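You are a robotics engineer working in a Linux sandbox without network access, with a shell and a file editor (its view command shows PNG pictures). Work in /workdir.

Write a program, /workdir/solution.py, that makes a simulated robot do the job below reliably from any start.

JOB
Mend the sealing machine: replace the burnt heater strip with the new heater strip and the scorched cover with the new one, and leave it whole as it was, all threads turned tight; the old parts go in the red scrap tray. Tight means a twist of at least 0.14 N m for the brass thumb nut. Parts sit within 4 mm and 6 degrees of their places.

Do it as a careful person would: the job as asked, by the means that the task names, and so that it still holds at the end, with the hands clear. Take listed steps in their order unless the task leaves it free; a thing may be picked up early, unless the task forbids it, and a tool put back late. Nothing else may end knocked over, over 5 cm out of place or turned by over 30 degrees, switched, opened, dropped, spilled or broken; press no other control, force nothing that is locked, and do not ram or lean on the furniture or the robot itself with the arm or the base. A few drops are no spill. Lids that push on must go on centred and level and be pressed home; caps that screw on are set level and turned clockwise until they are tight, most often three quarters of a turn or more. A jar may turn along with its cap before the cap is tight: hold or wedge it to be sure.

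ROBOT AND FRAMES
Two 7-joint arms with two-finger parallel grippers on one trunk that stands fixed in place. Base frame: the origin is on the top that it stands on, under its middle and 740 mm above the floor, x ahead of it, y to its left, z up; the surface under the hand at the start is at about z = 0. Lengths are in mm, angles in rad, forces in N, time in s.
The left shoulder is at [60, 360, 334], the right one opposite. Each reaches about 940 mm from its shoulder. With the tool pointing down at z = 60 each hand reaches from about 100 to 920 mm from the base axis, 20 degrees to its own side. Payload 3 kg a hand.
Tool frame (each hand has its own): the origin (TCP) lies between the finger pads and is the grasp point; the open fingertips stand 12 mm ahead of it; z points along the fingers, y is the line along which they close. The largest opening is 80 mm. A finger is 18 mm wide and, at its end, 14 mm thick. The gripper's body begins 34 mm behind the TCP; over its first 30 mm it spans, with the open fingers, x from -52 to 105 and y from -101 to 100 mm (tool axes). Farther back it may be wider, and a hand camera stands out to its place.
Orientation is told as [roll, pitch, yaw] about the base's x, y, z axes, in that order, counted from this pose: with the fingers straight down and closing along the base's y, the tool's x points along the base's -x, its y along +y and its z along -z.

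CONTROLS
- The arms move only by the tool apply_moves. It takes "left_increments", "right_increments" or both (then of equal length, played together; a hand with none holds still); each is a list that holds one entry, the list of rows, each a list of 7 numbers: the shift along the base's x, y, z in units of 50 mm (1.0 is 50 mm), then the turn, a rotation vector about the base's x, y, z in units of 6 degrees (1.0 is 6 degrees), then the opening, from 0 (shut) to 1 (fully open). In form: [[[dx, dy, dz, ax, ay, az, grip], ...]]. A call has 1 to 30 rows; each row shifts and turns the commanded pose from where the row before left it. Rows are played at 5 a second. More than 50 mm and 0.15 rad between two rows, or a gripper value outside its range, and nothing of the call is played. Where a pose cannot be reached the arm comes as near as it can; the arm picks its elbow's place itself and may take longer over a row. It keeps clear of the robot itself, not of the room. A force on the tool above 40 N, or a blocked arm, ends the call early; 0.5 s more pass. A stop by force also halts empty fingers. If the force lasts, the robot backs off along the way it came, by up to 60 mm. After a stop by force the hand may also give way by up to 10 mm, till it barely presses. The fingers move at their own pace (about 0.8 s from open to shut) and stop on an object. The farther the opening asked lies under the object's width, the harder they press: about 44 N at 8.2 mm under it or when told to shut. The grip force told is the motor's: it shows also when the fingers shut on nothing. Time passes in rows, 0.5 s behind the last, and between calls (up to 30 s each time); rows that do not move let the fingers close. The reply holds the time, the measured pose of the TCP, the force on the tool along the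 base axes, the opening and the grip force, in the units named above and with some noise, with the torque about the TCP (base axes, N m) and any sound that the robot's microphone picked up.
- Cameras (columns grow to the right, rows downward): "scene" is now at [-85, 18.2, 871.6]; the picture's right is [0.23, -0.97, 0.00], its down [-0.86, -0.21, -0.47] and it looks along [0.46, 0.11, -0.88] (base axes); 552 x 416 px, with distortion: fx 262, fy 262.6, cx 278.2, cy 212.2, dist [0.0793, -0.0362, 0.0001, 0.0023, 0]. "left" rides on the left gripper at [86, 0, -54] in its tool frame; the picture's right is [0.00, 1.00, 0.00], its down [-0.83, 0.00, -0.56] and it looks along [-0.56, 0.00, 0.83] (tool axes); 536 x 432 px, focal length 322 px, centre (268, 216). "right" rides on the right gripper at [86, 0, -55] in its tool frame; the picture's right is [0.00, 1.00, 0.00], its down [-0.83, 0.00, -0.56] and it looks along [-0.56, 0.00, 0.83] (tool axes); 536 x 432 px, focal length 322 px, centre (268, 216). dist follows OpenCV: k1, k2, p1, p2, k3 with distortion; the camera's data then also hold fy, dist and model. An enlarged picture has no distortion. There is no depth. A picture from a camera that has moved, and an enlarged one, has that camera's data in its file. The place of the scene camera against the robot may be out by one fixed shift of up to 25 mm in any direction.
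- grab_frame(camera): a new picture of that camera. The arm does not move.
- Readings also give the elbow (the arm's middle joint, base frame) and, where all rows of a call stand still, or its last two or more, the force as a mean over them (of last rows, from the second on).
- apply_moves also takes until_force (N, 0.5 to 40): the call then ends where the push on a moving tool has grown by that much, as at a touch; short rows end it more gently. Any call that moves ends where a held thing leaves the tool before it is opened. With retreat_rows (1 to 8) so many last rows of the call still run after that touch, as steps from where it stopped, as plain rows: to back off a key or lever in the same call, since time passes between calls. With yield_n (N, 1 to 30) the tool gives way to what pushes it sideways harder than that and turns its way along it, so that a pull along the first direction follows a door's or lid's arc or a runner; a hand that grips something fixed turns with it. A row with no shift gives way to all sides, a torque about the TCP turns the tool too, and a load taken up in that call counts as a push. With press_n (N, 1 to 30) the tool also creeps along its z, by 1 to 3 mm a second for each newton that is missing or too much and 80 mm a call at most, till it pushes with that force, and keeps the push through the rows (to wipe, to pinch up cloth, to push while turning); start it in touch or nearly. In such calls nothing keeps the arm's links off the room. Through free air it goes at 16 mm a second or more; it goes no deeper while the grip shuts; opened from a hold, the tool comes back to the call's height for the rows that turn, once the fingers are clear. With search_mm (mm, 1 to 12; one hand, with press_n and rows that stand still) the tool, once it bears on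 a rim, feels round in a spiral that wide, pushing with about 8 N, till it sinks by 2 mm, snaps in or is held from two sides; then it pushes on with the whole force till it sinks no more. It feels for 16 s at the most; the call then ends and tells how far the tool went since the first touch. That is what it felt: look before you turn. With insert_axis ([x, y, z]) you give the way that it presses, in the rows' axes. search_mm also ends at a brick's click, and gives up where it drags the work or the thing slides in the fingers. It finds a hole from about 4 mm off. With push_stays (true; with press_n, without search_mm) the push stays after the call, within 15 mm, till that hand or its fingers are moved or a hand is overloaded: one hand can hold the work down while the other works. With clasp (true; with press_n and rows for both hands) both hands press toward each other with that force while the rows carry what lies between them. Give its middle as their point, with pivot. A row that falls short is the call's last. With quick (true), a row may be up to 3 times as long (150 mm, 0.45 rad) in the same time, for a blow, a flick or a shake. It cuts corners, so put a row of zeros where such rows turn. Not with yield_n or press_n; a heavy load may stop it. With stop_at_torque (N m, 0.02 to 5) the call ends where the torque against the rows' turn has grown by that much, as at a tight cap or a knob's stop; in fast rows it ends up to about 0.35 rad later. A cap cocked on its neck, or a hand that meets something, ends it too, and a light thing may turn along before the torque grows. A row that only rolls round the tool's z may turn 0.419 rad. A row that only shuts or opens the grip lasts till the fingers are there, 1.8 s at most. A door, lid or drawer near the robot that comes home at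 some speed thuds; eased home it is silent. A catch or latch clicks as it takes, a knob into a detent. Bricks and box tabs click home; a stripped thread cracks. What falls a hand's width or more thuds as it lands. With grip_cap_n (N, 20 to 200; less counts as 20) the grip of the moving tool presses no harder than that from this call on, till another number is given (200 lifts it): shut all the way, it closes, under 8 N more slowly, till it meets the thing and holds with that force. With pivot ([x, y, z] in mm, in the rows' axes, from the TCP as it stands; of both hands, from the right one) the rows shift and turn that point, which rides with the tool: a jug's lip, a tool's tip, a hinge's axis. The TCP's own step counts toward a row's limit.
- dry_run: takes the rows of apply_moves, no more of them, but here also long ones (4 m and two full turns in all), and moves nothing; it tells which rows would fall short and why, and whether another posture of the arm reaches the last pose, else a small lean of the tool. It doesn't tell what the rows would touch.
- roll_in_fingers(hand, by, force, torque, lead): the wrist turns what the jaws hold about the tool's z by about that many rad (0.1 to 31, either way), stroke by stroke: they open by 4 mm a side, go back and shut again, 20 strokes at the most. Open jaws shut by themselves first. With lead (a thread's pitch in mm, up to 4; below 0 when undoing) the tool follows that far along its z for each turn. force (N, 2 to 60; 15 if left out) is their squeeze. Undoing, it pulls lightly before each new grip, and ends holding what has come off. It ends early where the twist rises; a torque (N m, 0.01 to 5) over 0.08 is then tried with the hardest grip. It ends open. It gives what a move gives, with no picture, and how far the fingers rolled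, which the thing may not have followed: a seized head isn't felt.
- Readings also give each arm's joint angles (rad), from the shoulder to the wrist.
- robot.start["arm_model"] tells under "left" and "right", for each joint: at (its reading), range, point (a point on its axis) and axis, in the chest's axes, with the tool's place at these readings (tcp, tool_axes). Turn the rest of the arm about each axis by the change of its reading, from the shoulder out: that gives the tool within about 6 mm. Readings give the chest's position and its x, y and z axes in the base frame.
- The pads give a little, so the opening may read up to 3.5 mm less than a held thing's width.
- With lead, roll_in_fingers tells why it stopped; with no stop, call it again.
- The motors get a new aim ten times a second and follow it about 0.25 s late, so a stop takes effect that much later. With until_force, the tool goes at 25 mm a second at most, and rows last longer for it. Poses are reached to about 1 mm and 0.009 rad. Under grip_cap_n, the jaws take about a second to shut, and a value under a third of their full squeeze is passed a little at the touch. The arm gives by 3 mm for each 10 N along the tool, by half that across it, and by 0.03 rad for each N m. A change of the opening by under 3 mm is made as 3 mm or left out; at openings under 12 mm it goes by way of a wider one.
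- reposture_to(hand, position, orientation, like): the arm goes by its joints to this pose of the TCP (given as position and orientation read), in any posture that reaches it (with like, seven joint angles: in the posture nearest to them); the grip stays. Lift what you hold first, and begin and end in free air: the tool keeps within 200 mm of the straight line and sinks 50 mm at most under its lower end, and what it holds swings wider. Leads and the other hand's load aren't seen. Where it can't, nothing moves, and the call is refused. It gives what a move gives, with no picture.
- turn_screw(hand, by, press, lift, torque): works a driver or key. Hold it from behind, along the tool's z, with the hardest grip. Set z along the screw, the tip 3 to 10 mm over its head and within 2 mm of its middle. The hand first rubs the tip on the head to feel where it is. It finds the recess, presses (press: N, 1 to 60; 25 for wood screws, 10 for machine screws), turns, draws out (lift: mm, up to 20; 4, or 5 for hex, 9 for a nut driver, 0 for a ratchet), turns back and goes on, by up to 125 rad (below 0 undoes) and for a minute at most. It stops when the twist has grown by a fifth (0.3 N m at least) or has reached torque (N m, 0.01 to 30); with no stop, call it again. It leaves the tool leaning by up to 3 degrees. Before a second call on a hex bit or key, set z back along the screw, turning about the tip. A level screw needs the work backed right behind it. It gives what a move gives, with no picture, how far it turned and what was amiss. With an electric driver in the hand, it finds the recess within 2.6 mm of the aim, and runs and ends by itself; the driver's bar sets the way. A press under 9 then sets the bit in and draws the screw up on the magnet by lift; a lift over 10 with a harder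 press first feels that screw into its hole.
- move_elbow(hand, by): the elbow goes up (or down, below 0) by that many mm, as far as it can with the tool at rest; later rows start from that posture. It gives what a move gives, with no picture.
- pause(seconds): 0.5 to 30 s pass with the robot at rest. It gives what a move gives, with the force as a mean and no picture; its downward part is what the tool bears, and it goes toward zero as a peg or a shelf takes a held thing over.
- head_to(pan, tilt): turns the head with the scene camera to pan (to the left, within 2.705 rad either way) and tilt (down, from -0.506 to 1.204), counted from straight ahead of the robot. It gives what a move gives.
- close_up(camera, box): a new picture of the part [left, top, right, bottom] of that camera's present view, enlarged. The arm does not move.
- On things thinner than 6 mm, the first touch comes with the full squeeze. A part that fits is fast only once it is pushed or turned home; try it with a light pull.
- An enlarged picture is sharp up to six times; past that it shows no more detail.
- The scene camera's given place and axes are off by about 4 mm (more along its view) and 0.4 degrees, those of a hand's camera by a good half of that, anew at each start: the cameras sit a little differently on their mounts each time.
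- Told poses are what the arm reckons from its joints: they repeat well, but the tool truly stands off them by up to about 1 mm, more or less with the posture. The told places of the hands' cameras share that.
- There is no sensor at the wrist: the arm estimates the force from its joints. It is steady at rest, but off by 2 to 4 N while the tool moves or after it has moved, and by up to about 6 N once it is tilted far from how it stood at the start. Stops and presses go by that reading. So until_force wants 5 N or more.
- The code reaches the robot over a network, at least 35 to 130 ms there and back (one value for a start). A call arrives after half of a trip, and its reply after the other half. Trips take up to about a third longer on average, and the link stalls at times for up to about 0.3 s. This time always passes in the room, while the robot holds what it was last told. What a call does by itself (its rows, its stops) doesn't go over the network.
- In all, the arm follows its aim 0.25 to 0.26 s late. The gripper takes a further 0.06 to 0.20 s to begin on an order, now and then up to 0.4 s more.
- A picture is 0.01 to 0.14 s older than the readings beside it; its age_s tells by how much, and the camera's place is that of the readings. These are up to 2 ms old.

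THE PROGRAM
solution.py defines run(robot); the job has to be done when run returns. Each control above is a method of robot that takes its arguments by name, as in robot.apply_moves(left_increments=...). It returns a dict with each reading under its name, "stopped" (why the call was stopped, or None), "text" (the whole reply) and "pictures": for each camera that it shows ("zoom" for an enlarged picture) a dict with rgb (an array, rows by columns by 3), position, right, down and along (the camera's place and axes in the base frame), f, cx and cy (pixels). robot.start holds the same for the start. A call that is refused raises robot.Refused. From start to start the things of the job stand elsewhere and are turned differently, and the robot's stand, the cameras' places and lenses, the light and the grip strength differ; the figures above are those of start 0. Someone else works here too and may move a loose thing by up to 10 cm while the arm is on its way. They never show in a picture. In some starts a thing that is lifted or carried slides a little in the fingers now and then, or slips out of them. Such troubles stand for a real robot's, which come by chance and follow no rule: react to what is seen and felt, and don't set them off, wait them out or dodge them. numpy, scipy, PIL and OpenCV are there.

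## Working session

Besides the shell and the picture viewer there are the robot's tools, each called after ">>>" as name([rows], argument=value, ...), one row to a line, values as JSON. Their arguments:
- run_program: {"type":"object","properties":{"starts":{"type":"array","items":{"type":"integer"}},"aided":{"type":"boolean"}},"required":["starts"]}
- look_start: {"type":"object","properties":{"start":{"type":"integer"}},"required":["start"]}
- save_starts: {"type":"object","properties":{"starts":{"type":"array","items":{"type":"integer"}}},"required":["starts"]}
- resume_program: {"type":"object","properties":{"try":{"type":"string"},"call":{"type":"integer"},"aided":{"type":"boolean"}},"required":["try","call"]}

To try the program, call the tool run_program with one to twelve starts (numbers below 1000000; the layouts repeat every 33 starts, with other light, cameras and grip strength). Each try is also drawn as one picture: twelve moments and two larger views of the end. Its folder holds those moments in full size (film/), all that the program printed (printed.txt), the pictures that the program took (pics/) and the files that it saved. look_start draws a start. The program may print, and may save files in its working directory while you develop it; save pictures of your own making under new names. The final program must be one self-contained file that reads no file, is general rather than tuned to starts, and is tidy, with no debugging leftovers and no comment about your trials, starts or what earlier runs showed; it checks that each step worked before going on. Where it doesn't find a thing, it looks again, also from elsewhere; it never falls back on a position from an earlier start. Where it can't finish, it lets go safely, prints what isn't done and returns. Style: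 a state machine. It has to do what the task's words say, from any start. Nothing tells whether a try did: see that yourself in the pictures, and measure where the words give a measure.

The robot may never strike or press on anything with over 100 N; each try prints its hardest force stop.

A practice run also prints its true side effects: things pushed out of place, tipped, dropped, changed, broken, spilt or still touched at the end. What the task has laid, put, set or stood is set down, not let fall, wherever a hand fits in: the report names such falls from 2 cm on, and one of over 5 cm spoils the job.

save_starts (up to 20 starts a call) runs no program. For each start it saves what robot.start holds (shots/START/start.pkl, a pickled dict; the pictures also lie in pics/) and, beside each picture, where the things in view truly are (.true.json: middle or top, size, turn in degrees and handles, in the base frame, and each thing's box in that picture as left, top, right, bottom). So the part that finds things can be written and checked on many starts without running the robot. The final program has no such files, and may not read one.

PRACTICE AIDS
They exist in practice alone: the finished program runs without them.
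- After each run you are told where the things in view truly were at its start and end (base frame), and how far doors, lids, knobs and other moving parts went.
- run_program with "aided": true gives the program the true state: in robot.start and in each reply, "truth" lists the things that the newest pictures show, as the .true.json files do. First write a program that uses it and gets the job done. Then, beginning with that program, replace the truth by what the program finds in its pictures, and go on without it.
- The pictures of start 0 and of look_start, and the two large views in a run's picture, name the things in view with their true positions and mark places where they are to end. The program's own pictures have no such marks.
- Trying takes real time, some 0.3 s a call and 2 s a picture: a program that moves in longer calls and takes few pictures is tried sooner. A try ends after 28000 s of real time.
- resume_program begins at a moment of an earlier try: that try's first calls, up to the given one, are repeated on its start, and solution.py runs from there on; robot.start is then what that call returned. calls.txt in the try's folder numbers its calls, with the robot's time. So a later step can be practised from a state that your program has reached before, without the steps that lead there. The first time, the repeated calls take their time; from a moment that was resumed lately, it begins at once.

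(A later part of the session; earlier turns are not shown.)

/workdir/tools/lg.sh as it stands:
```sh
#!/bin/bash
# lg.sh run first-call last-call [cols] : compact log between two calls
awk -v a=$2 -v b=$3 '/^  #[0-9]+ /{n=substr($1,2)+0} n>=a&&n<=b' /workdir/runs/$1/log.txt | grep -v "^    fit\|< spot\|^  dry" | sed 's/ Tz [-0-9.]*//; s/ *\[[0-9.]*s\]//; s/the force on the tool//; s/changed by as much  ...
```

```bash
cd /workdir; awk -v a=492 -v b=560 '/^  #[0-9]+ /{n=substr($1,2)+0} n>=a&&n<=b' runs/047_start318/log.txt | grep -v "^  dry" | sed 's/ Tz [-0-9.]*//; s/ *\[[0-9.]*s\]//; s/q \[[^]]*\]//; s/^ *//' | cut -c1-170 | head -150
```

```text
#494 896.8 L apply n22 [520.0, 439.7, 421.2] [-0.1 -0.3 -0.1] F [-0.6, 0.5, 0.2] w 79.8    
#495 899.4 L repos n0 [520.0, 439.9, 419.6] [0.  0.  0.1] F [0.2, 1.7, -0.2] w 79.8    
< route right   -> z350 (400.0 -250.0 350.0 | 180.0 0.0 180.00)
#497 901.4 R apply n6 [399.4, -250.4, 350.4] [ 0.2 -0.3 -0.1] F [-0.4, -0.1, 0.1] w 79.8    
#498 902.2 R repos n0 [399.4, -250.4, 350.4] [ 0.2 -0.3 -0.1] F [-0.6, 0.1, 0.4] w 79.8    
< route right   -> z350 (445.7 -299.8 98.5 | 180.0 0.0 179.82)
#500 906.1 R apply n14 [445.6, -299.4, 97.9] [-0.3  0.3  0. ] F [-0.2, 0.6, 0.2] w 63.8    
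< hover clip frame  -> (-15.0 0.0 13.5 | 180.0 0.0 180.00)
fit clip frame pic [81] d (0.1 -0.2 -0.1 | 0.0 -0.0 -0.07) s0.78 n60 sp [0.1  0.05 0.23] truth err [-0.2  0.  -0.1] -0.25 tilt 0
fit clip frame pic [81] d (0.1 -0.2 -0.1 | 0.0 -0.0 -0.07) s0.78 n60 sp [0.1  0.05 0.23] truth err [-0.2  0.  -0.1] -0.25 tilt 0
fit clip frame pic [81] d (-0.0 -0.2 0.0 | 0.0 -0.0 -0.08) s0.64 n52 sp [0.09 0.05 0.24] truth err [11.7 -0.   0. ] -0.27 tilt 0
fit clip frame pic [81] d (-1.1 -0.1 -0.2 | 0.0 -0.0 -0.08) s0.71 n53 sp [0.61 0.05 0.3 ] truth err [-10.4   0.1  -0.2] -0.26 tilt 0
fit clip frame pic [81] d (-0.6 -0.1 -0.2 | 0.0 -0.0 -0.08) s0.71 n52 sp [0.58 0.05 0.3 ] truth err [-21.9   0.1  -0.2] -0.27 tilt 0
fit clip frame pic [81] d (-0.2 -4.2 0.2 | 0.0 -0.0 2.32) s0.50 n37 sp [0.15 0.08 0.25] truth err [-0.7  2.   0.2] -1.87 tilt 0
fit clip frame pic [81] d (1.4 -2.8 0.3 | -0.0 -0.0 1.54) s0.33 n21 sp [0.09 0.11 0.35] truth err [11.4 -8.7  0.3] -2.65 tilt 0
< spot clip frame -> 0.33
#502 907.9 R apply n3 [445.6, -299.9, 45.0] [-0.3  0.3  0. ] F [-0.2, 0.3, -0.2] w 63.8    
fit clip frame pic [82] d (2.2 0.6 -0.3 | 0.0 -0.0 0.98) s0.07 n5 sp [0.22 0.12 0.43] truth err [-29.   60.7  -0.3] 1.72 tilt 0
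fit clip frame pic [82] d (1.0 -0.4 -0.2 | 0.0 -0.0 0.29) s0.86 n59 sp [0.1  0.11 0.17] truth err [-0.2 -0.4 -0.2] -0.30 tilt 0
fit clip frame pic [82] d (-1.8 -0.2 -0.3 | -0.0 -0.0 0.29) s0.76 n51 sp [0.1  0.1  0.17] truth err [-11.9  -0.1  -0.3] -0.29 tilt 0
fit clip frame pic [82] d (-0.6 2.6 -0.2 | 0.0 -0.0 0.27) s0.36 n23 sp [0.16 0.17 0.4 ] truth err [-10.7  13.1  -0.2] -0.32 tilt 0
fit clip frame pic [82] d (1.1 2.5 0.2 | 0.0 0.0 -1.07) s0.46 n27 sp [0.18 0.16 0.38] truth err [-0.1 13.   0.2] -0.32 tilt 0
fit clip frame pic [82] d (3.3 0.1 0.3 | -0.0 0.0 0.68) s0.32 n15 sp [0.13 0.17 0.31] truth err [-23.3  10.6   0.3] 0.09 tilt 0
fit clip frame pic [82] d (-0.7 -0.6 -0.2 | 0.0 -0.0 0.28) s0.62 n44 sp [0.2  0.11 0.19] truth err [ 8.6 -0.6 -0.2] -0.30 tilt 0
< spot clip frame -> 69.73
< close_in clip frame  -> False
< route right   -> z98 (476.8 -360.0 98.5 | 180.0 0.0 178.70)
#505 911.2 R apply n8 [476.6, -359.6, 97.7] [-1.3  0.1  0. ] F [-1.0, -0.6, -1.3] w 63.8    
< hover clip frame  -> (-15.0 0.0 13.5 | 180.0 0.0 180.00)
fit clip frame pic [83] d (-0.6 0.4 -0.5 | -0.0 -0.0 -0.08) s0.69 n54 sp [0.14 0.05 0.2 ] truth err [-0.8  0.1 -0.5] -0.37 tilt 0
fit clip frame pic [83] d (1.1 0.5 -0.6 | 0.0 -0.0 -0.08) s0.71 n56 sp [0.15 0.05 0.2 ] truth err [-0.6  0.1 -0.6] -0.38 tilt 0
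fit clip frame pic [83] d (1.2 0.2 -0.3 | -0.0 -0.0 -0.07) s0.60 n46 sp [0.1  0.05 0.3 ] truth err [11.5 -0.2 -0.3] -0.36 tilt 0
fit clip frame pic [83] d (-0.1 0.7 -0.5 | 0.0 -0.0 -0.08) s0.73 n51 sp [0.67 0.05 0.31] truth err [-9.3  0.3 -0.5] -0.38 tilt 0
fit clip frame pic [83] d (0.7 -0.0 -0.5 | 0.0 -0.0 -0.09) s0.55 n39 sp [0.14 0.06 0.32] truth err [21.5 -0.4 -0.5] -0.39 tilt 0
fit clip frame pic [83] d (-0.0 0.7 -0.2 | 0.0 -0.0 -0.13) s0.43 n34 sp [0.46 0.08 0.4 ] truth err [50.8 -1.1 -0.2] -0.42 tilt 0
fit clip frame pic [83] d (1.2 0.4 -0.2 | -0.0 -0.0 -0.13) s0.43 n32 sp [0.45 0.09 0.31] truth err [64.  -1.5 -0.2] -0.43 tilt 0
< spot clip frame -> 0.89
#507 912.9 R apply n3 [476.1, -359.5, 45.0] [-1.3  0.1  0. ] F [-0.2, 0.3, 0.4] w 63.8    
fit clip frame pic [84] d (-0.2 -0.2 -0.3 | 0.0 -0.0 -0.05) s0.79 n58 sp [0.04 0.04 0.14] truth err [-1.  -0.2 -0.3] -0.42 tilt 0
fit clip frame pic [84] d (-0.2 -0.2 -0.3 | 0.0 -0.0 -0.05) s0.79 n58 sp [0.04 0.04 0.14] truth err [-1.  -0.2 -0.3] -0.42 tilt 0
fit clip frame pic [84] d (-0.5 -0.6 0.1 | 0.0 -0.0 0.07) s0.58 n43 sp [0.04 0.04 0.16] truth err [10.7 -0.5  0.1] -0.30 tilt 0
fit clip frame pic [84] d (0.7 0.8 0.2 | 0.0 -0.0 0.10) s0.55 n37 sp [0.07 0.05 0.17] truth err [19.4 -0.7  0.2] -0.28 tilt 0
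fit clip frame pic [84] d (1.2 0.6 0.2 | 0.0 -0.0 0.06) s0.52 n36 sp [0.12 0.05 0.18] truth err [27.4 -0.8  0.2] -0.31 tilt 0
fit clip frame pic [84] d (-3.0 0.3 0.2 | 0.0 -0.0 0.07) s0.46 n33 sp [0.18 0.06 0.19] truth err [35.2 -1.   0.2] -0.31 tilt 0
fit clip frame pic [84] d (-0.7 -1.9 1.6 | -0.0 -0.0 0.04) s0.52 n35 sp [0.04 0.04 0.19] truth err [ -1.5 -12.3   1.6] -0.33 tilt 0
< spot clip frame -> 0.42
#509 915.2 R apply n4 [476.2, -359.5, 45.5] [-1.3  0.1  0. ] F [0.5, -0.3, 0.2] w 63.8    
#510 919.6 R apply n19 [476.3, -359.7, 13.3] [-1.3  0.1  0. ] F [-0.3, -0.7, -0.7] w 63.8  {'until_force': 8.0}  
fit clip frame pic [85] d (0.6 -0.2 0.2 | -0.0 0.0 0.04) s0.81 n54 sp [0.02 0.04 0.04] truth err [-0.4 -0.4  0.2] -0.38 tilt 0
fit clip frame pic [85] d (0.6 -0.2 0.2 | -0.0 0.0 0.04) s0.81 n54 sp [0.02 0.04 0.04] truth err [-0.4 -0.4  0.2] -0.38 tilt 0
fit clip frame pic [85] d (0.5 -0.5 -0.2 | 0.0 -0.0 0.13) s0.55 n37 sp [0.02 0.04 0.09] truth err [11.4 -0.7 -0.2] -0.30 tilt 0
fit clip frame pic [85] d (0.3 -0.1 0.1 | 0.0 0.0 0.04) s0.70 n43 sp [3.81 0.04 0.08] truth err [-68.2   1.2   0.1] -0.38 tilt 0
fit clip frame pic [85] d (0.1 -0.4 0.2 | 0.0 0.0 0.03) s0.66 n41 sp [0.03 0.05 0.04] truth err [ 5.  -0.6  0.2] -0.39 tilt 0
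fit clip frame pic [85] d (-3.0 -0.5 -0.3 | 0.0 0.0 0.28) s0.59 n39 sp [0.04 0.06 0.09] truth err [14.  -0.6 -0.3] -0.15 tilt 0
fit clip frame pic [85] d (3.4 -1.0 -0.1 | -0.0 -0.0 -1.12) s0.50 n32 sp [0.13 0.08 0.12] truth err [35.4 -1.2 -0.1] -0.21 tilt 0
< spot clip frame -> 0.76
< close_in clip frame  -> True
#512 922.3 R apply n2 [476.3, -359.6, 13.2] [-1.7  0.2 -0. ] F [0.3, -1.6, -0.7] w 45.5    
< close_on clip frame -> True
#513 926.7 R apply n19 [476.3, -359.5, 37.0] [-1.7  0.1  0. ] F [-1.1, -0.4, -1.8] w 45.5  {'until_force': 12.0}  
#514 927.7 R apply n2 [476.0, -359.5, 46.8] [-1.7  0.1  0. ] F [0.2, 0.1, -2.8] w 45.5    
fit clip frame pic [86] d (-0.9 -0.1 -0.4 | 0.0 0.6 0.08) s0.81 n47 sp [0.06 0.05 0.15] truth err [-0.6 -0.1 -0.8] -0.64 tilt 0
fit clip frame pic [86] d (2.4 -0.4 -0.6 | -0.0 0.3 -0.37) s0.51 n28 sp [0.18 0.1  0.56] truth err [ 5.2 -0.6  5. ] -1.10 tilt 0
fit clip frame pic [86] d (1.1 -0.5 -1.1 | -0.0 1.2 -0.52) s0.61 n33 sp [0.17 0.08 0.41] truth err [ 3.3 -0.6  3. ] -1.25 tilt 0
fit clip frame pic [86] d (-1.0 0.2 -2.8 | 0.0 3.8 0.31) s0.80 n47 sp [0.05 0.05 0.14] truth err [ 0.5  0.2 -0.1] -0.41 tilt 0
fit clip frame pic [86] d (-0.6 -0.1 -2.0 | 0.0 -0.0 0.12) s0.81 n47 sp [0.05 0.05 0.18] truth err [-0.2 -0.  -0.4] -0.59 tilt 0
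fit clip frame pic [86] d (0.7 0.2 -1.4 | -0.0 -3.3 0.26) s0.74 n44 sp [0.08 0.05 0.19] truth err [-0.1  0.2 -0.8] -0.46 tilt 0
fit clip frame pic [86] d (-1.0 0.1 1.5 | -0.0 -1.6 0.18) s0.34 n18 sp [0.16 0.06 0.17] truth err [-2.4  0.2  1.2] -0.54 tilt 0
fit clip frame pic [86] d (1.9 0.0 1.0 | 0.0 -1.5 -0.10) s0.30 n17 sp [0.37 0.08 0.25] truth err [-0.7  0.1 -0.7] -0.82 tilt 0
fit clip frame pic [86] d (2.6 -0.5 0.7 | -0.0 0.9 -0.38) s0.52 n28 sp [0.17 0.09 0.51] truth err [ 5.1 -0.6  4.3] -1.10 tilt 0
fit clip frame pic [86] d (1.0 -0.4 -1.0 | -0.0 2.1 -0.61) s0.59 n32 sp [0.14 0.07 0.33] truth err [ 3.1 -0.5  1. ] -1.33 tilt 0
fit clip frame pic [86] d (0.3 -0.5 0.4 | -0.0 0.9 -0.24) s0.67 n36 sp [0.12 0.06 0.25] truth err [ 1.5 -0.5  1.1] -0.96 tilt 0
fit clip frame pic [86] d (-0.9 -0.1 -0.4 | 0.0 0.6 0.08) s0.81 n47 sp [0.06 0.05 0.15] truth err [-0.6 -0.1 -0.8] -0.64 tilt 0
fit clip frame pic [86] d (-0.5 -0.2 0.4 | 0.0 -2.5 -0.26) s0.68 n39 sp [0.08 0.05 0.17] truth err [-1.1 -0.1 -1. ] -0.98 tilt 0
fit clip frame pic [86] d (0.7 -0.0 1.8 | 0.0 -2.1 -0.04) s0.28 n15 sp [0.2  0.06 0.23] truth err [-0.7  0.  -0.8] -0.76 tilt 0
fit clip frame pic [86] d (-0.6 -0.3 1.6 | 0.0 -1.7 -0.40) s0.33 n16 sp [0.27 0.08 0.23] truth err [-3.  -0.2 -1.6] -1.13 tilt 0
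fit clip frame pic [86] d (2.8 0.1 -1.7 | 0.0 0.5 0.42) s0.44 n24 sp [0.16 0.08 0.4 ] truth err [ 5.9  0.  -1. ] -0.29 tilt 0
fit clip frame pic [86] d (2.0 -0.0 -0.5 | -0.0 1.1 -0.38) s0.55 n31 sp [0.15 0.06 0.29] truth err [ 4.  -0.1 -1.4] -1.10 tilt 0
fit clip frame pic [86] d (0.1 -0.3 2.0 | -0.0 1.8 -0.11) s0.66 n35 sp [0.13 0.06 0.29] truth err [ 1.2 -0.2 -0.3] -0.83 tilt 0
fit clip frame pic [86] d (-1.1 -0.2 2.4 | -0.0 1.0 -0.13) s0.73 n42 sp [0.06 0.05 0.16] truth err [-0.8 -0.2 -1. ] -0.85 tilt 0
fit clip frame pic [86] d (0.3 0.1 3.2 | -0.0 -3.1 0.30) s0.70 n42 sp [0.08 0.04 0.17] truth err [-0.1  0.2 -1.3] -0.42 tilt 0
fit clip frame pic [86] d (-1.2 0.2 -1.2 | -0.0 -2.3 0.30) s0.53 n30 sp [0.13 0.06 0.23] truth err [-3.   0.4 -6.4] -0.42 tilt 0
fit clip frame pic [86] d (0.5 0.1 -1.0 | 0.0 -2.3 -0.19) s0.32 n17 sp [0.22 0.07 0.23] truth err [-2.5  0.2 -7.4] -0.91 tilt 0
fit clip frame pic [86] d (2.8 -0.0 0.6 | -0.0 2.8 -0.34) s0.52 n30 sp [0.15 0.07 0.35] truth err [ 5.3 -0.1 -1.7] -1.06 tilt 0
fit clip frame pic [86] d (2.6 -0.1 1.5 | -0.0 0.8 -0.26) s0.52 n30 sp [0.14 0.07 0.34] truth err [ 4.3 -0.2 -2.3] -0.98 tilt 0
fit clip frame pic [86] d (2.7 -0.1 2.1 | 0.0 -1.9 -0.03) s0.54 n31 sp [0.14 0.07 0.32] truth err [ 3.8 -0.2 -3. ] -0.75 tilt 0
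fit clip frame pic [86] d (2.1 -0.5 -0.8 | 0.0 -2.3 -0.17) s0.53 n31 sp [0.14 0.06 0.29] truth err [ 2.4 -0.5 -7.2] -0.89 tilt 0
fit clip frame pic [86] d (-2.3 -0.2 -0.9 | -0.0 1.4 -0.11) s0.54 n30 sp [0.08 0.06 0.26] truth err [-2.9 -0.1 -8.2] -0.83 tilt 0
fit clip frame pic [86] d (-2.9 -0.2 0.1 | 0.0 -0.8 -0.23) s0.53 n31 sp [0.13 0.06 0.24] truth err [-4.5 -0.  -7.9] -0.96 tilt 0
fit clip frame pic [86] d (2.0 0.1 1.1 | 0.0 -1.3 -0.07) s0.38 n18 sp [0.32 0.08 0.27] truth err [-0.6  0.2 -8.6] -0.79 tilt 0
fit clip frame pic [86] d (-2.1 -0.1 -0.5 | -0.0 -2.4 0.02) s0.15 n10 sp [0.18 0.08 0.43] truth err [ 0.8 -0.1 -6.9] -0.70 tilt 0
fit clip frame pic [86] d (2.9 -0.1 -1.9 | -0.0 1.5 -0.58) s0.43 n26 sp [0.18 0.07 0.39] truth err [ 5.1 -0.2 -8.6] -1.30 tilt 0
fit clip frame pic [86] d (2.3 -0.2 -0.2 | -0.0 0.3 -0.41) s0.47 n27 sp [0.14 0.06 0.33] truth err [ 3.5 -0.3 -8.3] -1.13 tilt 0
fit clip frame pic [86] d (-0.0 0.1 -0.4 | 0.0 1.4 0.07) s0.53 n31 sp [0.13 0.05 0.25] truth err [ 0.3  0.1 -9.7] -0.64 tilt 0
fit clip frame pic [86] d (-0.1 -0.0 0.3 | 0.0 -0.9 -0.27) s0.49 n30 sp [0.13 0.06 0.29] truth err [ -0.7   0.1 -10.1] -0.99 tilt 0
fit clip frame pic [86] d (-0.9 0.1 2.9 | -0.0 -2.8 0.29) s0.51 n31 sp [0.08 0.06 0.25] truth err [-2.2  0.2 -8.4] -0.43 tilt 0
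fit clip frame pic [86] d (1.1 -0.2 1.1 | 0.0 -1.0 -0.14) s0.23 n14 sp [0.13 0.09 0.29] truth err [ -1.5  -0.1 -11.5] -0.86 tilt 0
< route right   -> z139 (227.7 130.6 109.5 | -180.0 0.4 -91.72)
#517 936.3 R apply n29 [226.8, 131.0, 108.3] [88.3  0.   0.3] F [-0.4, 0.5, -1.6] w 45.5    
fit clip frame pic [87] d (0.9 0.1 0.6 | -0.0 -0.6 0.24) s0.90 n60 sp [0.04 0.03 0.11] truth err [0.2 0.4 0.3] -0.39 tilt 0
fit sealer pic [87] d (0.1 -0.3 0.0 | 0.0 -0.0 0.26) s0.90 n55 sp [1.37 0.77 0.64] truth err [-0.4  0.1  0. ] -0.39 tilt 0
< spot sealer -> 1.02
#519 937.5 R apply n2 [228.2, 130.4, 108.1] [88.2  0.5  0.1] F [0.0, -0.7, -1.0] w 45.5    
#520 938.9 R apply n4 [252.6, 129.9, 86.0] [88.3  0.5  0.1] F [0.0, -0.7, -1.4] w 45.5    
#521 940.3 R apply n4 [252.8, 129.7, 87.3] [88.3  0.5  0.1] F [-0.8, -1.3, -0.7] w 45.5    
#522 941.7 R apply n4 [252.9, 129.4, 86.8] [88.3 -0.2 -0.2] F [-0.4, -0.1, -1.8] w 45.5    
#523 948.3 R apply n30 [253.5, 128.9, 68.6] [88.3  0.  -0.1] F [0.1, -0.7, 2.4] w 45.5  {'until_force': 6}  
#524 949.6 R apply n5 [253.5, 129.0, 68.7] [88.3  0.   0. ] F [-0.5, 0.5, 0.3] w 45.5  {'until_force': 6} stopped in row 3 (right hand): the force on the tool changed by 
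fit clip frame pic [88] d (0.1 0.2 0.2 | 0.0 -0.0 0.05) s0.84 n65 sp [0.04 0.04 0.11] truth err [-0.2  0.4  1. ] 0.66 tilt 0
fit clip frame pic [88] d (2.6 0.1 0.8 | 0.0 1.5 0.09) s0.55 n39 sp [0.13 0.07 0.36] truth err [0.  5.1 7.5] 0.71 tilt 0
fit clip frame pic [88] d (1.9 0.0 1.3 | 0.0 2.0 0.11) s0.44 n27 sp [0.14 0.09 0.36] truth err [0.1 3.7 6.6] 0.72 tilt 0
fit clip frame pic [88] d (-0.9 0.1 -2.9 | 0.0 3.9 0.12) s0.86 n65 sp [0.05 0.04 0.13] truth err [-0.1  0.5  0.9] 0.73 tilt 0
fit clip frame pic [88] d (0.1 0.2 -1.8 | -0.0 -0.0 0.05) s0.84 n65 sp [0.04 0.04 0.11] truth err [-0.2  0.4  1. ] 0.66 tilt 0
fit clip frame pic [88] d (1.1 0.1 -0.5 | -0.0 -3.3 0.26) s0.52 n38 sp [0.08 0.04 0.12] truth err [-0.   0.4  1.1] 0.87 tilt 0
fit clip frame pic [88] d (-1.6 0.1 1.7 | -0.0 -1.4 0.23) s0.46 n29 sp [0.12 0.06 0.15] truth err [-0.2 -2.9  2.6] 0.84 tilt 0
fit clip frame pic [88] d (-0.3 0.1 0.7 | -0.0 -1.1 0.11) s0.32 n18 sp [0.33 0.09 0.25] truth err [-0.2 -2.8  0.6] 0.72 tilt 0
fit clip frame pic [88] d (3.0 -0.0 1.1 | 0.0 1.5 0.12) s0.51 n36 sp [0.14 0.08 0.46] truth err [0.2 5.4 6. ] 0.73 tilt 0
fit clip frame pic [88] d (2.0 0.2 1.3 | -0.0 1.3 -0.02) s0.58 n39 sp [0.14 0.07 0.37] truth err [-0.1  3.8  4.6] 0.59 tilt 0
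fit clip frame pic [88] d (-0.8 0.1 -0.9 | 0.0 3.9 0.08) s0.86 n65 sp [0.04 0.04 0.13] truth err [-0.1  0.5  0.9] 0.68 tilt 0
fit clip frame pic [88] d (0.1 0.2 0.2 | 0.0 -0.0 0.05) s0.84 n65 sp [0.04 0.04 0.11] truth err [-0.2  0.4  1. ] 0.66 tilt 0
fit clip frame pic [88] d (0.3 -0.0 1.2 | -0.0 -3.2 0.16) s0.74 n56 sp [0.07 0.04 0.14] truth err [ 0.  -0.2  0.9] 0.77 tilt 0
fit clip frame pic [88] d (-1.0 -0.1 1.9 | 0.0 -1.6 -0.23) s0.43 n27 sp [0.13 0.07 0.22] truth err [ 0.1 -2.3  0.8] 0.38 tilt 0
fit clip frame pic [88] d (0.1 -0.1 1.8 | 0.0 -2.4 -0.03) s0.33 n21 sp [0.25 0.09 0.28] truth err [-0.  -2.3 -0.5] 0.58 tilt 0
fit clip frame pic [88] d (3.0 0.2 -1.1 | 0.0 0.6 0.12) s0.44 n23 sp [0.14 0.08 0.36] truth err [-0.   5.9  0.8] 0.74 tilt 0
fit clip frame pic [88] d (2.6 0.1 0.0 | 0.0 1.4 0.10) s0.54 n38 sp [0.12 0.06 0.27] truth err [0.  4.6 0.4] 0.71 tilt 0
fit clip frame pic [88] d (2.6 0.1 1.2 | -0.0 -1.0 0.14) s0.54 n40 sp [0.1  0.06 0.23] truth err [0.  3.8 0.2] 0.75 tilt 0
fit clip frame pic [88] d (0.1 0.2 3.2 | -0.0 -0.0 0.04) s0.84 n65 sp [0.04 0.03 0.1 ] truth err [-0.1  0.4  0.9] 0.65 tilt 0
fit clip frame pic [88] d (0.7 0.1 4.3 | -0.0 -4.0 0.05) s0.83 n64 sp [0.04 0.03 0.11] truth err [-0.1  0.4  0.9] 0.65 tilt 0
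fit clip frame pic [88] d (-2.7 0.0 -0.9 | -0.0 -0.6 0.01) s0.52 n35 sp [0.16 0.06 0.24] truth err [-0.1 -4.4 -4.8] 0.62 tilt 0
fit clip frame pic [88] d (-2.2 0.0 -0.1 | 0.0 -1.3 -0.11) s0.41 n23 sp [0.18 0.08 0.24] truth err [-0.2 -4.9 -4.9] 0.50 tilt 0
fit clip frame pic [88] d (3.2 0.1 0.6 | 0.0 1.4 0.12) s0.40 n22 sp [0.14 0.08 0.36] truth err [ 0.1  5.7 -0.5] 0.74 tilt 0
fit clip frame pic [88] d (3.1 0.0 1.7 | -0.0 -0.6 0.14) s0.43 n25 sp [0.13 0.07 0.31] truth err [ 0.1  4.8 -0.9] 0.75 tilt 0
fit clip frame pic [88] d (3.2 0.1 3.3 | -0.0 -1.3 0.09) s0.56 n40 sp [0.11 0.06 0.24] truth err [ 0.   4.1 -0.6] 0.70 tilt 0
fit clip frame pic [88] d (1.4 -0.0 -1.3 | -0.0 0.2 0.09) s0.47 n32 sp [0.13 0.07 0.33] truth err [ 0.1  1.8 -6.6] 0.70 tilt 0
fit clip frame pic [88] d (-1.8 0.1 1.1 | 0.0 1.0 0.04) s0.54 n38 sp [0.12 0.06 0.27] truth err [-0.2 -2.3 -5.1] 0.65 tilt 0
fit clip frame pic [88] d (-2.0 -0.0 1.8 | -0.0 -1.8 0.03) s0.55 n37 sp [0.15 0.06 0.27] truth err [-0.1 -3.3 -5.3] 0.64 tilt 0
fit clip frame pic [88] d (-1.2 -0.1 1.2 | -0.0 0.7 -0.08) s0.34 n20 sp [0.25 0.1  0.28] truth err [ 0.  -3.7 -6.8] 0.53 tilt 0
fit clip frame pic [88] d (-1.0 0.0 1.8 | -0.0 -1.1 0.17) s0.15 n12 sp [0.18 0.08 0.39] truth err [ 0.   1.3 -3.2] 0.79 tilt 0
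fit clip frame pic [88] d (3.5 0.0 3.1 | 0.0 -0.4 0.19) s0.43 n23 sp [0.14 0.07 0.33] truth err [ 0.1  5.  -2.4] 0.81 tilt 0
fit clip frame pic [88] d (2.7 -0.1 -0.0 | 0.0 1.1 0.10) s0.40 n27 sp [0.16 0.09 0.42] truth err [ 0.2  3.9 -7. ] 0.71 tilt 0
fit clip frame pic [88] d (1.2 -0.1 1.3 | 0.0 0.5 0.09) s0.45 n32 sp [0.12 0.07 0.32] truth err [ 0.1  1.6 -7. ] 0.70 tilt 0
fit clip frame pic [88] d (1.5 -0.1 1.8 | -0.0 -2.5 0.01) s0.47 n32 sp [0.13 0.07 0.35] truth err [ 0.2  1.  -7.6] 0.61 tilt 0
fit clip frame pic [88] d (-2.3 0.2 1.4 | -0.0 -0.6 0.00) s0.48 n34 sp [0.12 0.07 0.31] truth err [-0.3 -3.7 -8.6] 0.61 tilt 0
fit clip frame pic [88] d (-1.3 -0.1 1.1 | 0.0 -1.4 -0.11) s0.32 n20 sp [0.15 0.09 0.28] truth err [-0.  -3.7 -9.9] 0.50 tilt 0
< lower_onto   -> 1.87
#526 953.0 R apply n2 [253.5, 129.0, 68.6] [88.3  0.   0. ] F [-0.4, 0.5, -0.4] w 64.4    
#527 954.2 R apply n3 [253.0, 129.3, 88.8] [88.3  0.  -0.1] F [-1.5, -0.2, -0.1] w 64.4    
#528 955.4 R apply n3 [253.0, 129.4, 153.8] [88.3  0.  -0.1] F [0.0, -1.5, -0.6] w 64.4    
fit clip frame pic [89] d (3.2 -0.6 0.8 | 0.0 0.0 -0.03) s0.74 n61 sp [0.13 0.06 0.26] truth err [ 0.3  3.6 -0.2] 0.58 tilt 0
fit clip frame pic [89] d (1.7 -0.6 0.8 | 0.0 0.0 -0.03) s0.74 n61 sp [0.12 0.06 0.26] truth err [ 0.2  3.6 -0.2] 0.58 tilt 0
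```

```bash
cd /workdir; awk -v a=528 -v b=577 '/^  #[0-9]+ /{n=substr($1,2)+0} n>=a&&n<=b' runs/047_start318/log.txt | grep -v "^  dry" | sed 's/ Tz [-0-9.]*//; s/ *\[[0-9.]*s\]//; s/q \[[^]]*\]//; s/^ *//' | awk '/pic \[[0-9]+, /{next} {print}' | cut -c1-170 | head -70; ls runs/047_start318 | head -30
```

```text
#528 955.4 R apply n3 [253.0, 129.4, 153.8] [88.3  0.  -0.1] F [0.0, -1.5, -0.6] w 64.4    
fit clip frame pic [89] d (3.2 -0.6 0.8 | 0.0 0.0 -0.03) s0.74 n61 sp [0.13 0.06 0.26] truth err [ 0.3  3.6 -0.2] 0.58 tilt 0
fit clip frame pic [89] d (1.7 -0.6 0.8 | 0.0 0.0 -0.03) s0.74 n61 sp [0.12 0.06 0.26] truth err [ 0.2  3.6 -0.2] 0.58 tilt 0
fit clip frame pic [89] d (3.0 -0.8 0.7 | 0.0 0.0 0.01) s0.67 n56 sp [0.11 0.06 0.26] truth err [ 0.5 15.4 -0.3] 0.62 tilt 0
fit clip frame pic [89] d (-5.3 -0.1 2.0 | -0.0 0.0 -0.10) s0.79 n69 sp [0.69 0.05 0.34] truth err [ -0.4 -10.8   1. ] 0.50 tilt 0
fit clip frame pic [89] d (-1.0 0.1 0.8 | -0.0 0.0 -0.46) s0.59 n48 sp [0.27 0.08 0.34] truth err [ 1.  37.  -0.2] 0.15 tilt 0
fit clip frame pic [89] d (0.5 1.6 -0.1 | -0.0 -0.0 0.03) s0.66 n49 sp [0.12 0.06 0.28] truth err [-12.5   4.   -1.1] 0.64 tilt 0
fit clip frame pic [89] d (-2.0 1.8 -0.2 | -0.0 0.0 0.04) s0.63 n44 sp [0.82 0.08 0.45] truth err [-12.8  -7.5  -1.2] 0.65 tilt 0
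< spot clip frame -> 11.48
PRINT frame_on: the clip frame does not lie on its seat.
== STATE regroup call 529 t 955.4
< route left   -> z420 (520.0 440.0 420.0 | 180.0 0.0 180.00)
#531 957.9 L apply n6 [519.9, 440.0, 419.7] [ 0.1 -0.1  0.1] F [0.1, 2.4, -1.1] w 79.8    
#532 958.7 L repos n0 [519.9, 440.0, 419.7] [ 0.1 -0.1  0.1] F [0.1, 2.4, -1.2] w 79.8    
< route right   -> z350 (400.0 -250.0 350.0 | 180.0 0.0 180.00)
#534 964.1 R apply n22 [399.0, -250.3, 348.9] [-0.2  0.   0. ] F [0.3, -0.5, -0.3] w 80.0    
#535 965.0 R repos n0 [400.1, -249.8, 349.9] [-0.2  0.   0. ] F [-0.3, -0.8, 0.1] w 80.0    
== STATE frame_on call 535 t 965.0
< route right   -> z349 (253.4 126.2 152.5 | -180.0 0.0 -91.50)
#537 970.7 R apply n22 [253.6, 125.7, 152.4] [88.7  0.   0.1] F [0.7, 0.7, -0.3] w 64.1    
< hover clip frame  -> (-7.0 0.0 13.5 | 180.0 0.0 180.00)
fit clip frame pic [90] d (-2.0 -0.2 2.2 | -0.0 0.0 0.02) s0.82 n69 sp [0.61 0.05 0.3 ] truth err [ -0.2 -12.8   1.2] 0.52 tilt 0
fit clip frame pic [90] d (-0.6 -0.7 1.5 | -0.0 0.0 -0.06) s0.87 n75 sp [0.12 0.06 0.24] truth err [0.3 0.6 0.5] 0.45 tilt 0
fit clip frame pic [90] d (4.2 -1.3 -0.2 | -0.0 0.0 -0.04) s0.58 n48 sp [0.12 0.07 0.4 ] truth err [ 1.  17.4 -1.2] 0.47 tilt 0
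fit clip frame pic [90] d (-1.8 -0.9 -0.8 | 0.0 -0.0 0.05) s0.73 n59 sp [0.66 0.05 0.34] truth err [ 0.5 -8.1 -1.8] 0.55 tilt 0
fit clip frame pic [90] d (1.0 0.4 0.9 | -0.0 -0.0 -0.36) s0.63 n52 sp [0.23 0.07 0.35] truth err [ 0.7 24.7 -0.1] 0.14 tilt 0
fit clip frame pic [90] d (-2.3 -0.4 0.4 | -0.0 -0.0 -0.09) s0.51 n43 sp [0.35 0.08 0.4 ] truth err [ 1.4 34.9 -0.6] 0.42 tilt 0
fit clip frame pic [90] d (0.3 -0.3 -0.4 | 0.0 0.0 -0.02) s0.63 n50 sp [0.73 0.06 0.41] truth err [ -0.1 -25.5  -1.4] 0.48 tilt 0
< spot clip frame -> 11.55
#539 972.4 R apply n3 [254.0, 137.3, 99.4] [88.7  0.   0.1] F [0.1, -0.9, 0.7] w 64.1    
fit clip frame pic [91] d (-0.1 0.6 1.9 | -0.0 -0.0 0.12) s0.70 n52 sp [3.58 0.03 0.12] truth err [-0.4  0.5  0.9] 0.57 tilt 0
fit clip frame pic [91] d (3.3 -0.1 0.5 | -0.0 0.0 0.17) s0.53 n38 sp [0.06 0.04 0.15] truth err [ 0.5 15.9 -0.5] 0.62 tilt 0
fit clip frame pic [91] d (-1.9 -0.0 0.3 | -0.0 -0.0 0.16) s0.59 n45 sp [0.06 0.04 0.14] truth err [ 0.2  6.2 -0.7] 0.60 tilt 0
fit clip frame pic [91] d (-1.4 -1.0 0.3 | -0.0 -0.0 0.14) s0.66 n51 sp [0.58 0.03 0.13] truth err [ -0.2 -14.3  -0.7] 0.59 tilt 0
fit clip frame pic [91] d (0.1 -0.8 0.3 | -0.0 -0.0 0.13) s0.65 n48 sp [0.52 0.03 0.13] truth err [ -0.4 -21.8  -0.7] 0.58 tilt 0
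fit clip frame pic [91] d (-1.2 -0.5 0.3 | -0.0 -0.0 0.14) s0.63 n44 sp [0.51 0.03 0.13] truth err [ -0.7 -33.6  -0.7] 0.58 tilt 0
fit clip frame pic [91] d (0.0 0.2 0.4 | 0.0 -0.0 0.11) s0.59 n42 sp [4.   0.04 0.15] truth err [10.6  5.1 -0.6] 0.55 tilt 0
< spot clip frame -> 0.88
#541 974.5 R apply n4 [254.1, 137.3, 99.7] [88.7  0.   0.1] F [-0.2, -1.1, 0.1] w 64.1    
#542 975.9 R apply n4 [253.5, 137.0, 99.7] [88.7  0.   0.1] F [-1.3, -0.3, 0.1] w 64.1    
#543 980.3 R apply n19 [253.4, 137.6, 67.7] [88.7  0.   0.1] F [-0.6, 0.5, 0.3] w 64.1  {'until_force': 8.0}  
fit clip frame pic [92] d (0.0 0.7 0.4 | 0.0 -0.0 0.09) s0.63 n43 sp [4.   0.11 0.22] truth err [-1.   0.5 -0.6] 0.66 tilt 0
fit clip frame pic [92] d (0.0 0.5 0.3 | 0.0 -0.0 0.10) s0.61 n43 sp [4.   0.07 0.18] truth err [ -2.3 -52.   -0.7] 0.67 tilt 0
fit clip frame pic [92] d (0.0 0.7 0.4 | 0.0 -0.0 0.09) s0.63 n43 sp [4.   0.11 0.22] truth err [-1.   0.5 -0.6] 0.66 tilt 0
fit clip frame pic [92] d (1.4 0.6 0.0 | -0.0 0.0 0.11) s0.40 n30 sp [0.05 0.08 0.1 ] truth err [-1.  12.4 -1. ] 0.68 tilt 0
fit clip frame pic [92] d (-0.0 0.6 1.8 | 0.0 0.0 -0.04) s0.70 n49 sp [4.   0.08 0.18] truth err [35.   0.5  0.8] 0.53 tilt 0
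fit clip frame pic [92] d (-0.0 0.5 1.7 | 0.0 -0.0 -0.02) s0.71 n49 sp [4.   0.08 0.19] truth err [ 33.6 -56.5   0.7] 0.54 tilt 0
fit clip frame pic [92] d (-1.0 0.2 1.6 | 0.0 0.0 -0.05) s0.64 n43 sp [0.08 0.09 0.19] truth err [35.4 10.   0.6] 0.52 tilt 0
PRINT frame_on: the clip frame is not seen where it was left.
== STATE retrieve call 544 t 980.3
#545 982.9 R apply n6 [253.0, 136.9, 118.0] [88.7  0.   0.1] F [0.3, -0.4, -0.5] w 64.1    
< route right   -> z290 (275.2 144.4 290.7 | 180.0 -30.0 180.00)
#547 987.4 R apply n19 [275.7, 143.9, 291.5] [ 0.  30.  -0.1] F [-0.9, -1.3, -1.4] w 80.0    
< route right   -> z290 (275.2 54.4 290.7 | 180.0 -30.0 180.00)
#550 995.0 R apply n9 [275.1, 54.6, 291.4] [ 0.1 30.  -0.1] F [-1.5, -0.8, -1.6] w 80.0    
< route right   -> z290 (195.2 144.4 290.7 | 180.0 -30.0 180.00)
#553 1002.3 R apply n11 [196.2, 144.3, 291.4] [ 0.  30.  -0.1] F [-0.4, -1.3, -1.5] w 80.0    
SOUGHT clip frame lie 0 (254.2 144.6 57.1 | -1.8 0.4 88.48) truth err [0.2 0.6 2.1] 0.48 tilt 0
< seek clip frame  -> None
== STATE regroup call 554 t 1002.3
< route left   -> z420 (520.0 440.0 420.0 | 180.0 0.0 180.00)
#556 1019.9 L apply n6 [519.9, 440.1, 419.7] [ 0.1 -0.1  0.1] F [0.1, 2.4, -1.2] w 79.8    
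#557 1020.6 L repos n0 [519.9, 440.1, 419.7] [ 0.1 -0.1  0.1] F [0.1, 2.4, -1.2] w 79.8    
< route right   -> z350 (400.0 -250.0 350.0 | 180.0 0.0 180.00)
#559 1026.2 R apply n24 [400.6, -251.0, 350.2] [ 0.3  0.2 -0. ] F [0.6, 1.2, 0.4] w 80.0    
#560 1027.3 R repos n0 [400.3, -250.1, 350.1] [ 0.3  0.2 -0. ] F [-1.2, 0.5, -0.7] w 80.0    
== STATE frame_on call 560 t 1027.3
== STATE frame_home call 560 t 1027.3
< route right   -> z350 (253.6 144.5 99.0 | 180.0 0.0 -91.39)
#562 1033.2 R apply n23 [253.8, 144.3, 98.8] [88.4 -0.2  0. ] F [-0.9, 1.2, 0.5] w 28.4    
calls.txt
film
film.png
fits.pkl
log.txt
pics
printed.txt
solution.py
state_find_leaflet_12.pkl
state_find_sealer_0.pkl
state_find_spares_186.pkl
state_find_tray_16.pkl
state_frame_home_560.pkl
state_frame_off_19.pkl
state_frame_on_492.pkl
state_frame_on_535.pkl
state_frame_on_560.pkl
state_hands_clear_575.pkl
state_inspect_569.pkl
state_left_nut_off_114.pkl
state_left_nut_on_225.pkl
state_left_nut_tight_311.pkl
state_new_cover_on_462.pkl
state_new_strip_on_197.pkl
state_old_cover_out_42.pkl
state_old_strip_out_160.pkl
state_regroup_529.pkl
state_regroup_554.pkl
state_retrieve_544.pkl
state_right_nut_off_66.pkl
```

```bash
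cd /workdir; tools/lg.sh 047_start327 195 262 170 | sed 's/q \[[^]]*\]//' | head -70; tools/lg.sh 047_start327 562 575 220 | sed 's/q \[[^]]*\]//'
```

```text
#197 405.0 R apply n19 [203.4, 128.4, 154.9] [90.8 22.1 -0.1] F [1.5, -0.7, 0.8] w 25.8    
< hover burnt strip  -> (-27.0 0.0 7.5 | 180.0 -22.0 180.00)
#199 406.3 R apply n3 [204.2, 141.7, 99.6] [90.8 22.1 -0.1] F [0.4, -1.1, 1.5] w 25.8    
#201 407.9 R apply n4 [204.0, 141.5, 99.2] [90.8 22.1 -0.1] F [0.5, -1.0, 1.5] w 25.8    
#202 409.3 R apply n4 [204.1, 141.6, 99.8] [90.8 22.1 -0.1] F [-0.2, -1.0, 1.9] w 25.8    
#203 410.7 R apply n4 [203.5, 140.2, 99.3] [91.3 22.1 -0.1] F [0.5, -1.2, 2.2] w 25.8    
#204 415.1 R apply n19 [203.9, 128.6, 69.2] [91.3 22.1 -0.1] F [1.0, -0.4, 1.9] w 25.8  {'until_force': 8.0}  
< close_in burnt strip  -> True
#206 416.4 R apply n2 [204.0, 128.6, 69.1] [91.3 22.1 -0.1] F [0.9, -0.6, 2.0] w 12.9    
< close_on burnt strip -> True
#207 420.8 R apply n19 [203.7, 128.8, 92.2] [91.3 22.1 -0.1] F [1.4, -0.9, -0.1] w 12.9  {'until_force': 12.0}  
#208 421.8 R apply n2 [203.4, 128.3, 102.1] [91.3 22.1 -0.1] F [2.2, 0.3, -0.4] w 12.9    
HOLD burnt strip pic 32 (0.1 -0.0 -5.8 | -0.0 3.8 -0.20) TE [-0.2 -0.3 -5.8] 0.11 tilt 0
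   (30 None)
< route right   -> z145 (431.8 -405.1 63.7 | -180.0 -18.3 -179.80)
#211 429.4 R apply n30 [431.4, -404.3, 62.9] [-0.1 18.7 -0.1] F [0.2, 0.8, -0.3] w 12.9    
#213 431.0 R apply n4 [431.4, -403.5, 33.8] [ 0.  18.7 -0.1] F [0.8, 0.4, 0.0] w 12.9    
#214 432.4 R apply n4 [432.0, -405.1, 34.2] [ 0.  18.7 -0.1] F [1.3, 0.1, 0.0] w 12.9    
#215 436.5 R apply n20 [431.4, -405.2, 14.7] [ 0.  18.7  0. ] F [1.9, -0.8, 0.7] w 12.9  {'until_force': 6} stopped in row 18 (right hand):  
< lower_onto     -> 0.41
#216 437.5 R apply n2 [431.0, -405.1, 15.4] [ 0.  18.7 -0.1] F [1.6, -0.5, 0.4] w 12.9    
#217 438.7 R apply n2 [431.2, -405.2, 16.4] [ 0.  18.7 -0.1] F [1.8, -0.6, 0.5] w 25.8    
#218 439.9 R apply n3 [438.0, -405.0, 35.1] [ 0.  18.7 -0.1] F [1.1, -0.5, 0.7] w 25.8    
#219 441.1 R apply n3 [437.6, -405.2, 100.1] [-0.1 18.7 -0.1] F [1.6, 0.4, 0.8] w 25.8    
< lay_down  -> None
< route right   -> z212 (204.0 -134.2 212.8 | 180.0 -30.0 180.00)
#222 446.7 R apply n20 [204.1, -133.4, 212.4] [-0.1 29.8 -0.2] F [1.2, -0.6, 0.6] w 79.4    
PRINT old_strip_out: the burnt strip is not in the tray.
== STATE regroup call 223 t 446.7
< route left   -> z420 (520.0 440.0 420.0 | 180.0 0.0 180.00)
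#225 448.8 L apply n6 [519.8, 439.8, 419.8] [ 0.2 -0.1 -0.1] F [0.8, 0.3, 1.3] w 80.2    
#226 449.6 L repos n0 [519.8, 439.6, 419.9] [ 0.2  0.  -0.1] F [0.7, -0.1, 0.4] w 80.2    
< route right   -> z350 (400.0 -250.0 350.0 | 180.0 0.0 180.00)
#228 453.4 R apply n15 [400.5, -249.7, 350.1] [-0.2 -0.1 -0.1] F [-0.1, 0.9, 0.7] w 79.4    
#229 454.8 R repos n0 [400.1, -249.8, 350.3] [-0.2 -0.1 -0.1] F [-0.4, -0.2, 1.2] w 79.4    
== STATE old_strip_out call 229 t 454.8
< route right   -> z350 (432.3 -405.2 100.5 | 180.0 -22.0 179.80)
#231 460.3 R apply n19 [432.1, -405.6, 100.8] [ 0.2 22.3  0.1] F [0.6, -0.1, 0.4] w 26.6    
< hover burnt strip  -> (-27.0 0.0 15.5 | 180.0 -22.0 180.00)
#233 461.6 R apply n3 [444.3, -405.2, 44.8] [ 0.2 22.3  0.1] F [1.5, -0.4, 1.2] w 26.6    
#235 463.1 R apply n4 [443.5, -405.7, 45.6] [ 0.2 22.3  0.1] F [1.4, -0.4, 1.4] w 26.6    
#236 467.5 R apply n19 [431.9, -405.5, 15.2] [ 0.2 22.3  0.1] F [0.4, -0.1, 0.9] w 26.6  {'until_force': 8.0}  
< close_in burnt strip  -> True
#238 469.0 R apply n2 [431.6, -405.6, 15.1] [ 0.2 22.3  0.1] F [0.5, 0.0, 1.0] w 12.5    
< close_on burnt strip -> True
#239 473.4 R apply n19 [431.4, -405.4, 38.6] [ 0.2 22.3  0.1] F [0.6, 0.8, -0.3] w 12.5  {'until_force': 12.0}  
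#240 474.4 R apply n2 [430.9, -405.4, 48.9] [ 0.2 22.3  0.1] F [0.7, 0.3, -0.5] w 12.5    
   (25 None)
< route right   -> z79 (176.0 -149.6 79.7 | -180.0 -22.5 175.00)
#243 479.5 R apply n21 [175.3, -149.6, 79.0] [-5.  22.5  0.2] F [1.7, -0.5, 0.1] w 12.5    
#245 481.1 R apply n4 [175.3, -149.2, 50.7] [-4.9 22.4  0.2] F [1.5, 0.7, 0.2] w 12.5    
#246 485.8 R apply n20 [175.8, -149.5, 27.5] [-5.  22.4  0.2] F [0.9, 1.0, 0.1] w 12.5  {'until_force': 6}  
< lower_onto     -> -3.54
#247 486.8 R apply n2 [175.3, -149.3, 29.3] [-5.  22.5  0.2] F [1.2, 0.9, -0.3] w 12.5    
#248 488.0 R apply n2 [175.4, -149.3, 29.3] [-5.  22.5  0.2] F [1.1, 0.9, 0.0] w 25.5    
#249 489.2 R apply n3 [183.5, -150.2, 47.5] [-5.  22.4  0.2] F [1.0, 1.3, -0.2] w 25.5    
#250 490.4 R apply n3 [182.9, -150.1, 112.7] [-5.  22.4  0.2] F [0.8, -0.5, -0.3] w 25.5    
< route right   -> z212 (204.0 -134.1 212.8 | 180.0 -30.0 180.00)
#252 493.3 R apply n9 [203.2, -134.2, 212.4] [ 0. 30.  0.] F [-0.4, 0.2, -0.2] w 80.2    
== STATE find_spares call 253 t 493.3
< route right   -> z350 (400.0 -250.0 350.0 | 180.0 0.0 180.00)
#255 497.4 R apply n15 [399.8, -250.2, 349.3] [0.3 0.  0.2] F [0.6, -0.3, 1.6] w 80.2    
#256 498.3 R repos n0 [399.7, -249.9, 350.2] [0.3 0.  0.2] F [0.7, -0.1, 1.2] w 80.2    
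< route left   -> z420 (520.0 440.0 420.0 | 180.0 0.0 180.00)
#258 500.3 L apply n6 [519.8, 439.8, 419.8] [-0.3 -0.1 -0.1] F [0.2, 0.6, 1.9] w 80.2    
#259 503.0 L repos n0 [520.0, 439.3, 419.9] [-0.1  0.   0.1] F [0.8, -0.3, 2.5] w 80.2    
< route left   -> z419 (330.0 460.0 320.0 | 180.0 -30.0 180.00)
#261 506.4 L apply n13 [329.7, 460.4, 319.5] [ 0.2 30.2 -0. ] F [0.8, -0.9, 1.9] w 80.2    
== STATE new_strip_on call 264 t 506.4
< route left   -> z320 (248.3 456.1 110.5 | -180.0 -30.0 -175.49)
#564 1058.0 R apply n7 [202.6, 155.8, 98.7] [91.4  0.1  0.2] F [0.7, -1.1, 0.7] w 29.3    
#565 1059.4 R apply n4 [203.1, 155.3, 84.4] [91.4  0.1  0.2] F [0.5, -1.4, 0.9] w 29.3    
#566 1063.4 R apply n21 [202.9, 155.6, 75.7] [91.4  0.1  0.1] F [-0.3, -0.6, 1.2] w 29.3  {'until_force': 6.0} stopped in row 17 (right hand):  
#567 1065.6 R apply n8 [202.9, 155.7, 75.5] [91.4  0.   0. ] F [0.5, -3.2, 10.6] w 28.9  {'press_n': 12}  
#568 1067.9 R apply n8 [203.0, 155.9, 75.4] [91.4  0.   0. ] F [0.0, -6.5, 18.3] w 28.9  {'press_n': 19}  
#569 1069.1 R apply n8 [203.3, 155.7, 74.8] [91.4  0.1  0.2] F [-0.3, -0.6, 0.8] w 29.3  {'press_n': 24} stopped in row 4 (right hand):  passed its limit at 40 N (the reading {'heard': 'snap'}
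#570 1070.9 R apply n6 [203.2, 155.7, 74.7] [91.4  0.1  0.2] F [-0.4, -0.6, 1.0] w 29.3  {'press_n': 2}  
#571 1073.1 R apply n8 [202.9, 155.4, 143.7] [91.4  0.1  0.2] F [-0.3, 0.7, 0.7] w 29.3    
== STATE inspect call 571 t 1073.1
< route right   -> z212 (203.5 -134.4 212.8 | 180.0 -30.0 180.00)
#573 1078.1 R apply n19 [203.0, -134.2, 212.8] [-0.1 30.2 -0.1] F [1.6, -0.3, 0.9] w 79.4    
< route right   -> z214 (200.8 154.6 214.9 | 180.0 -30.0 180.00)
```

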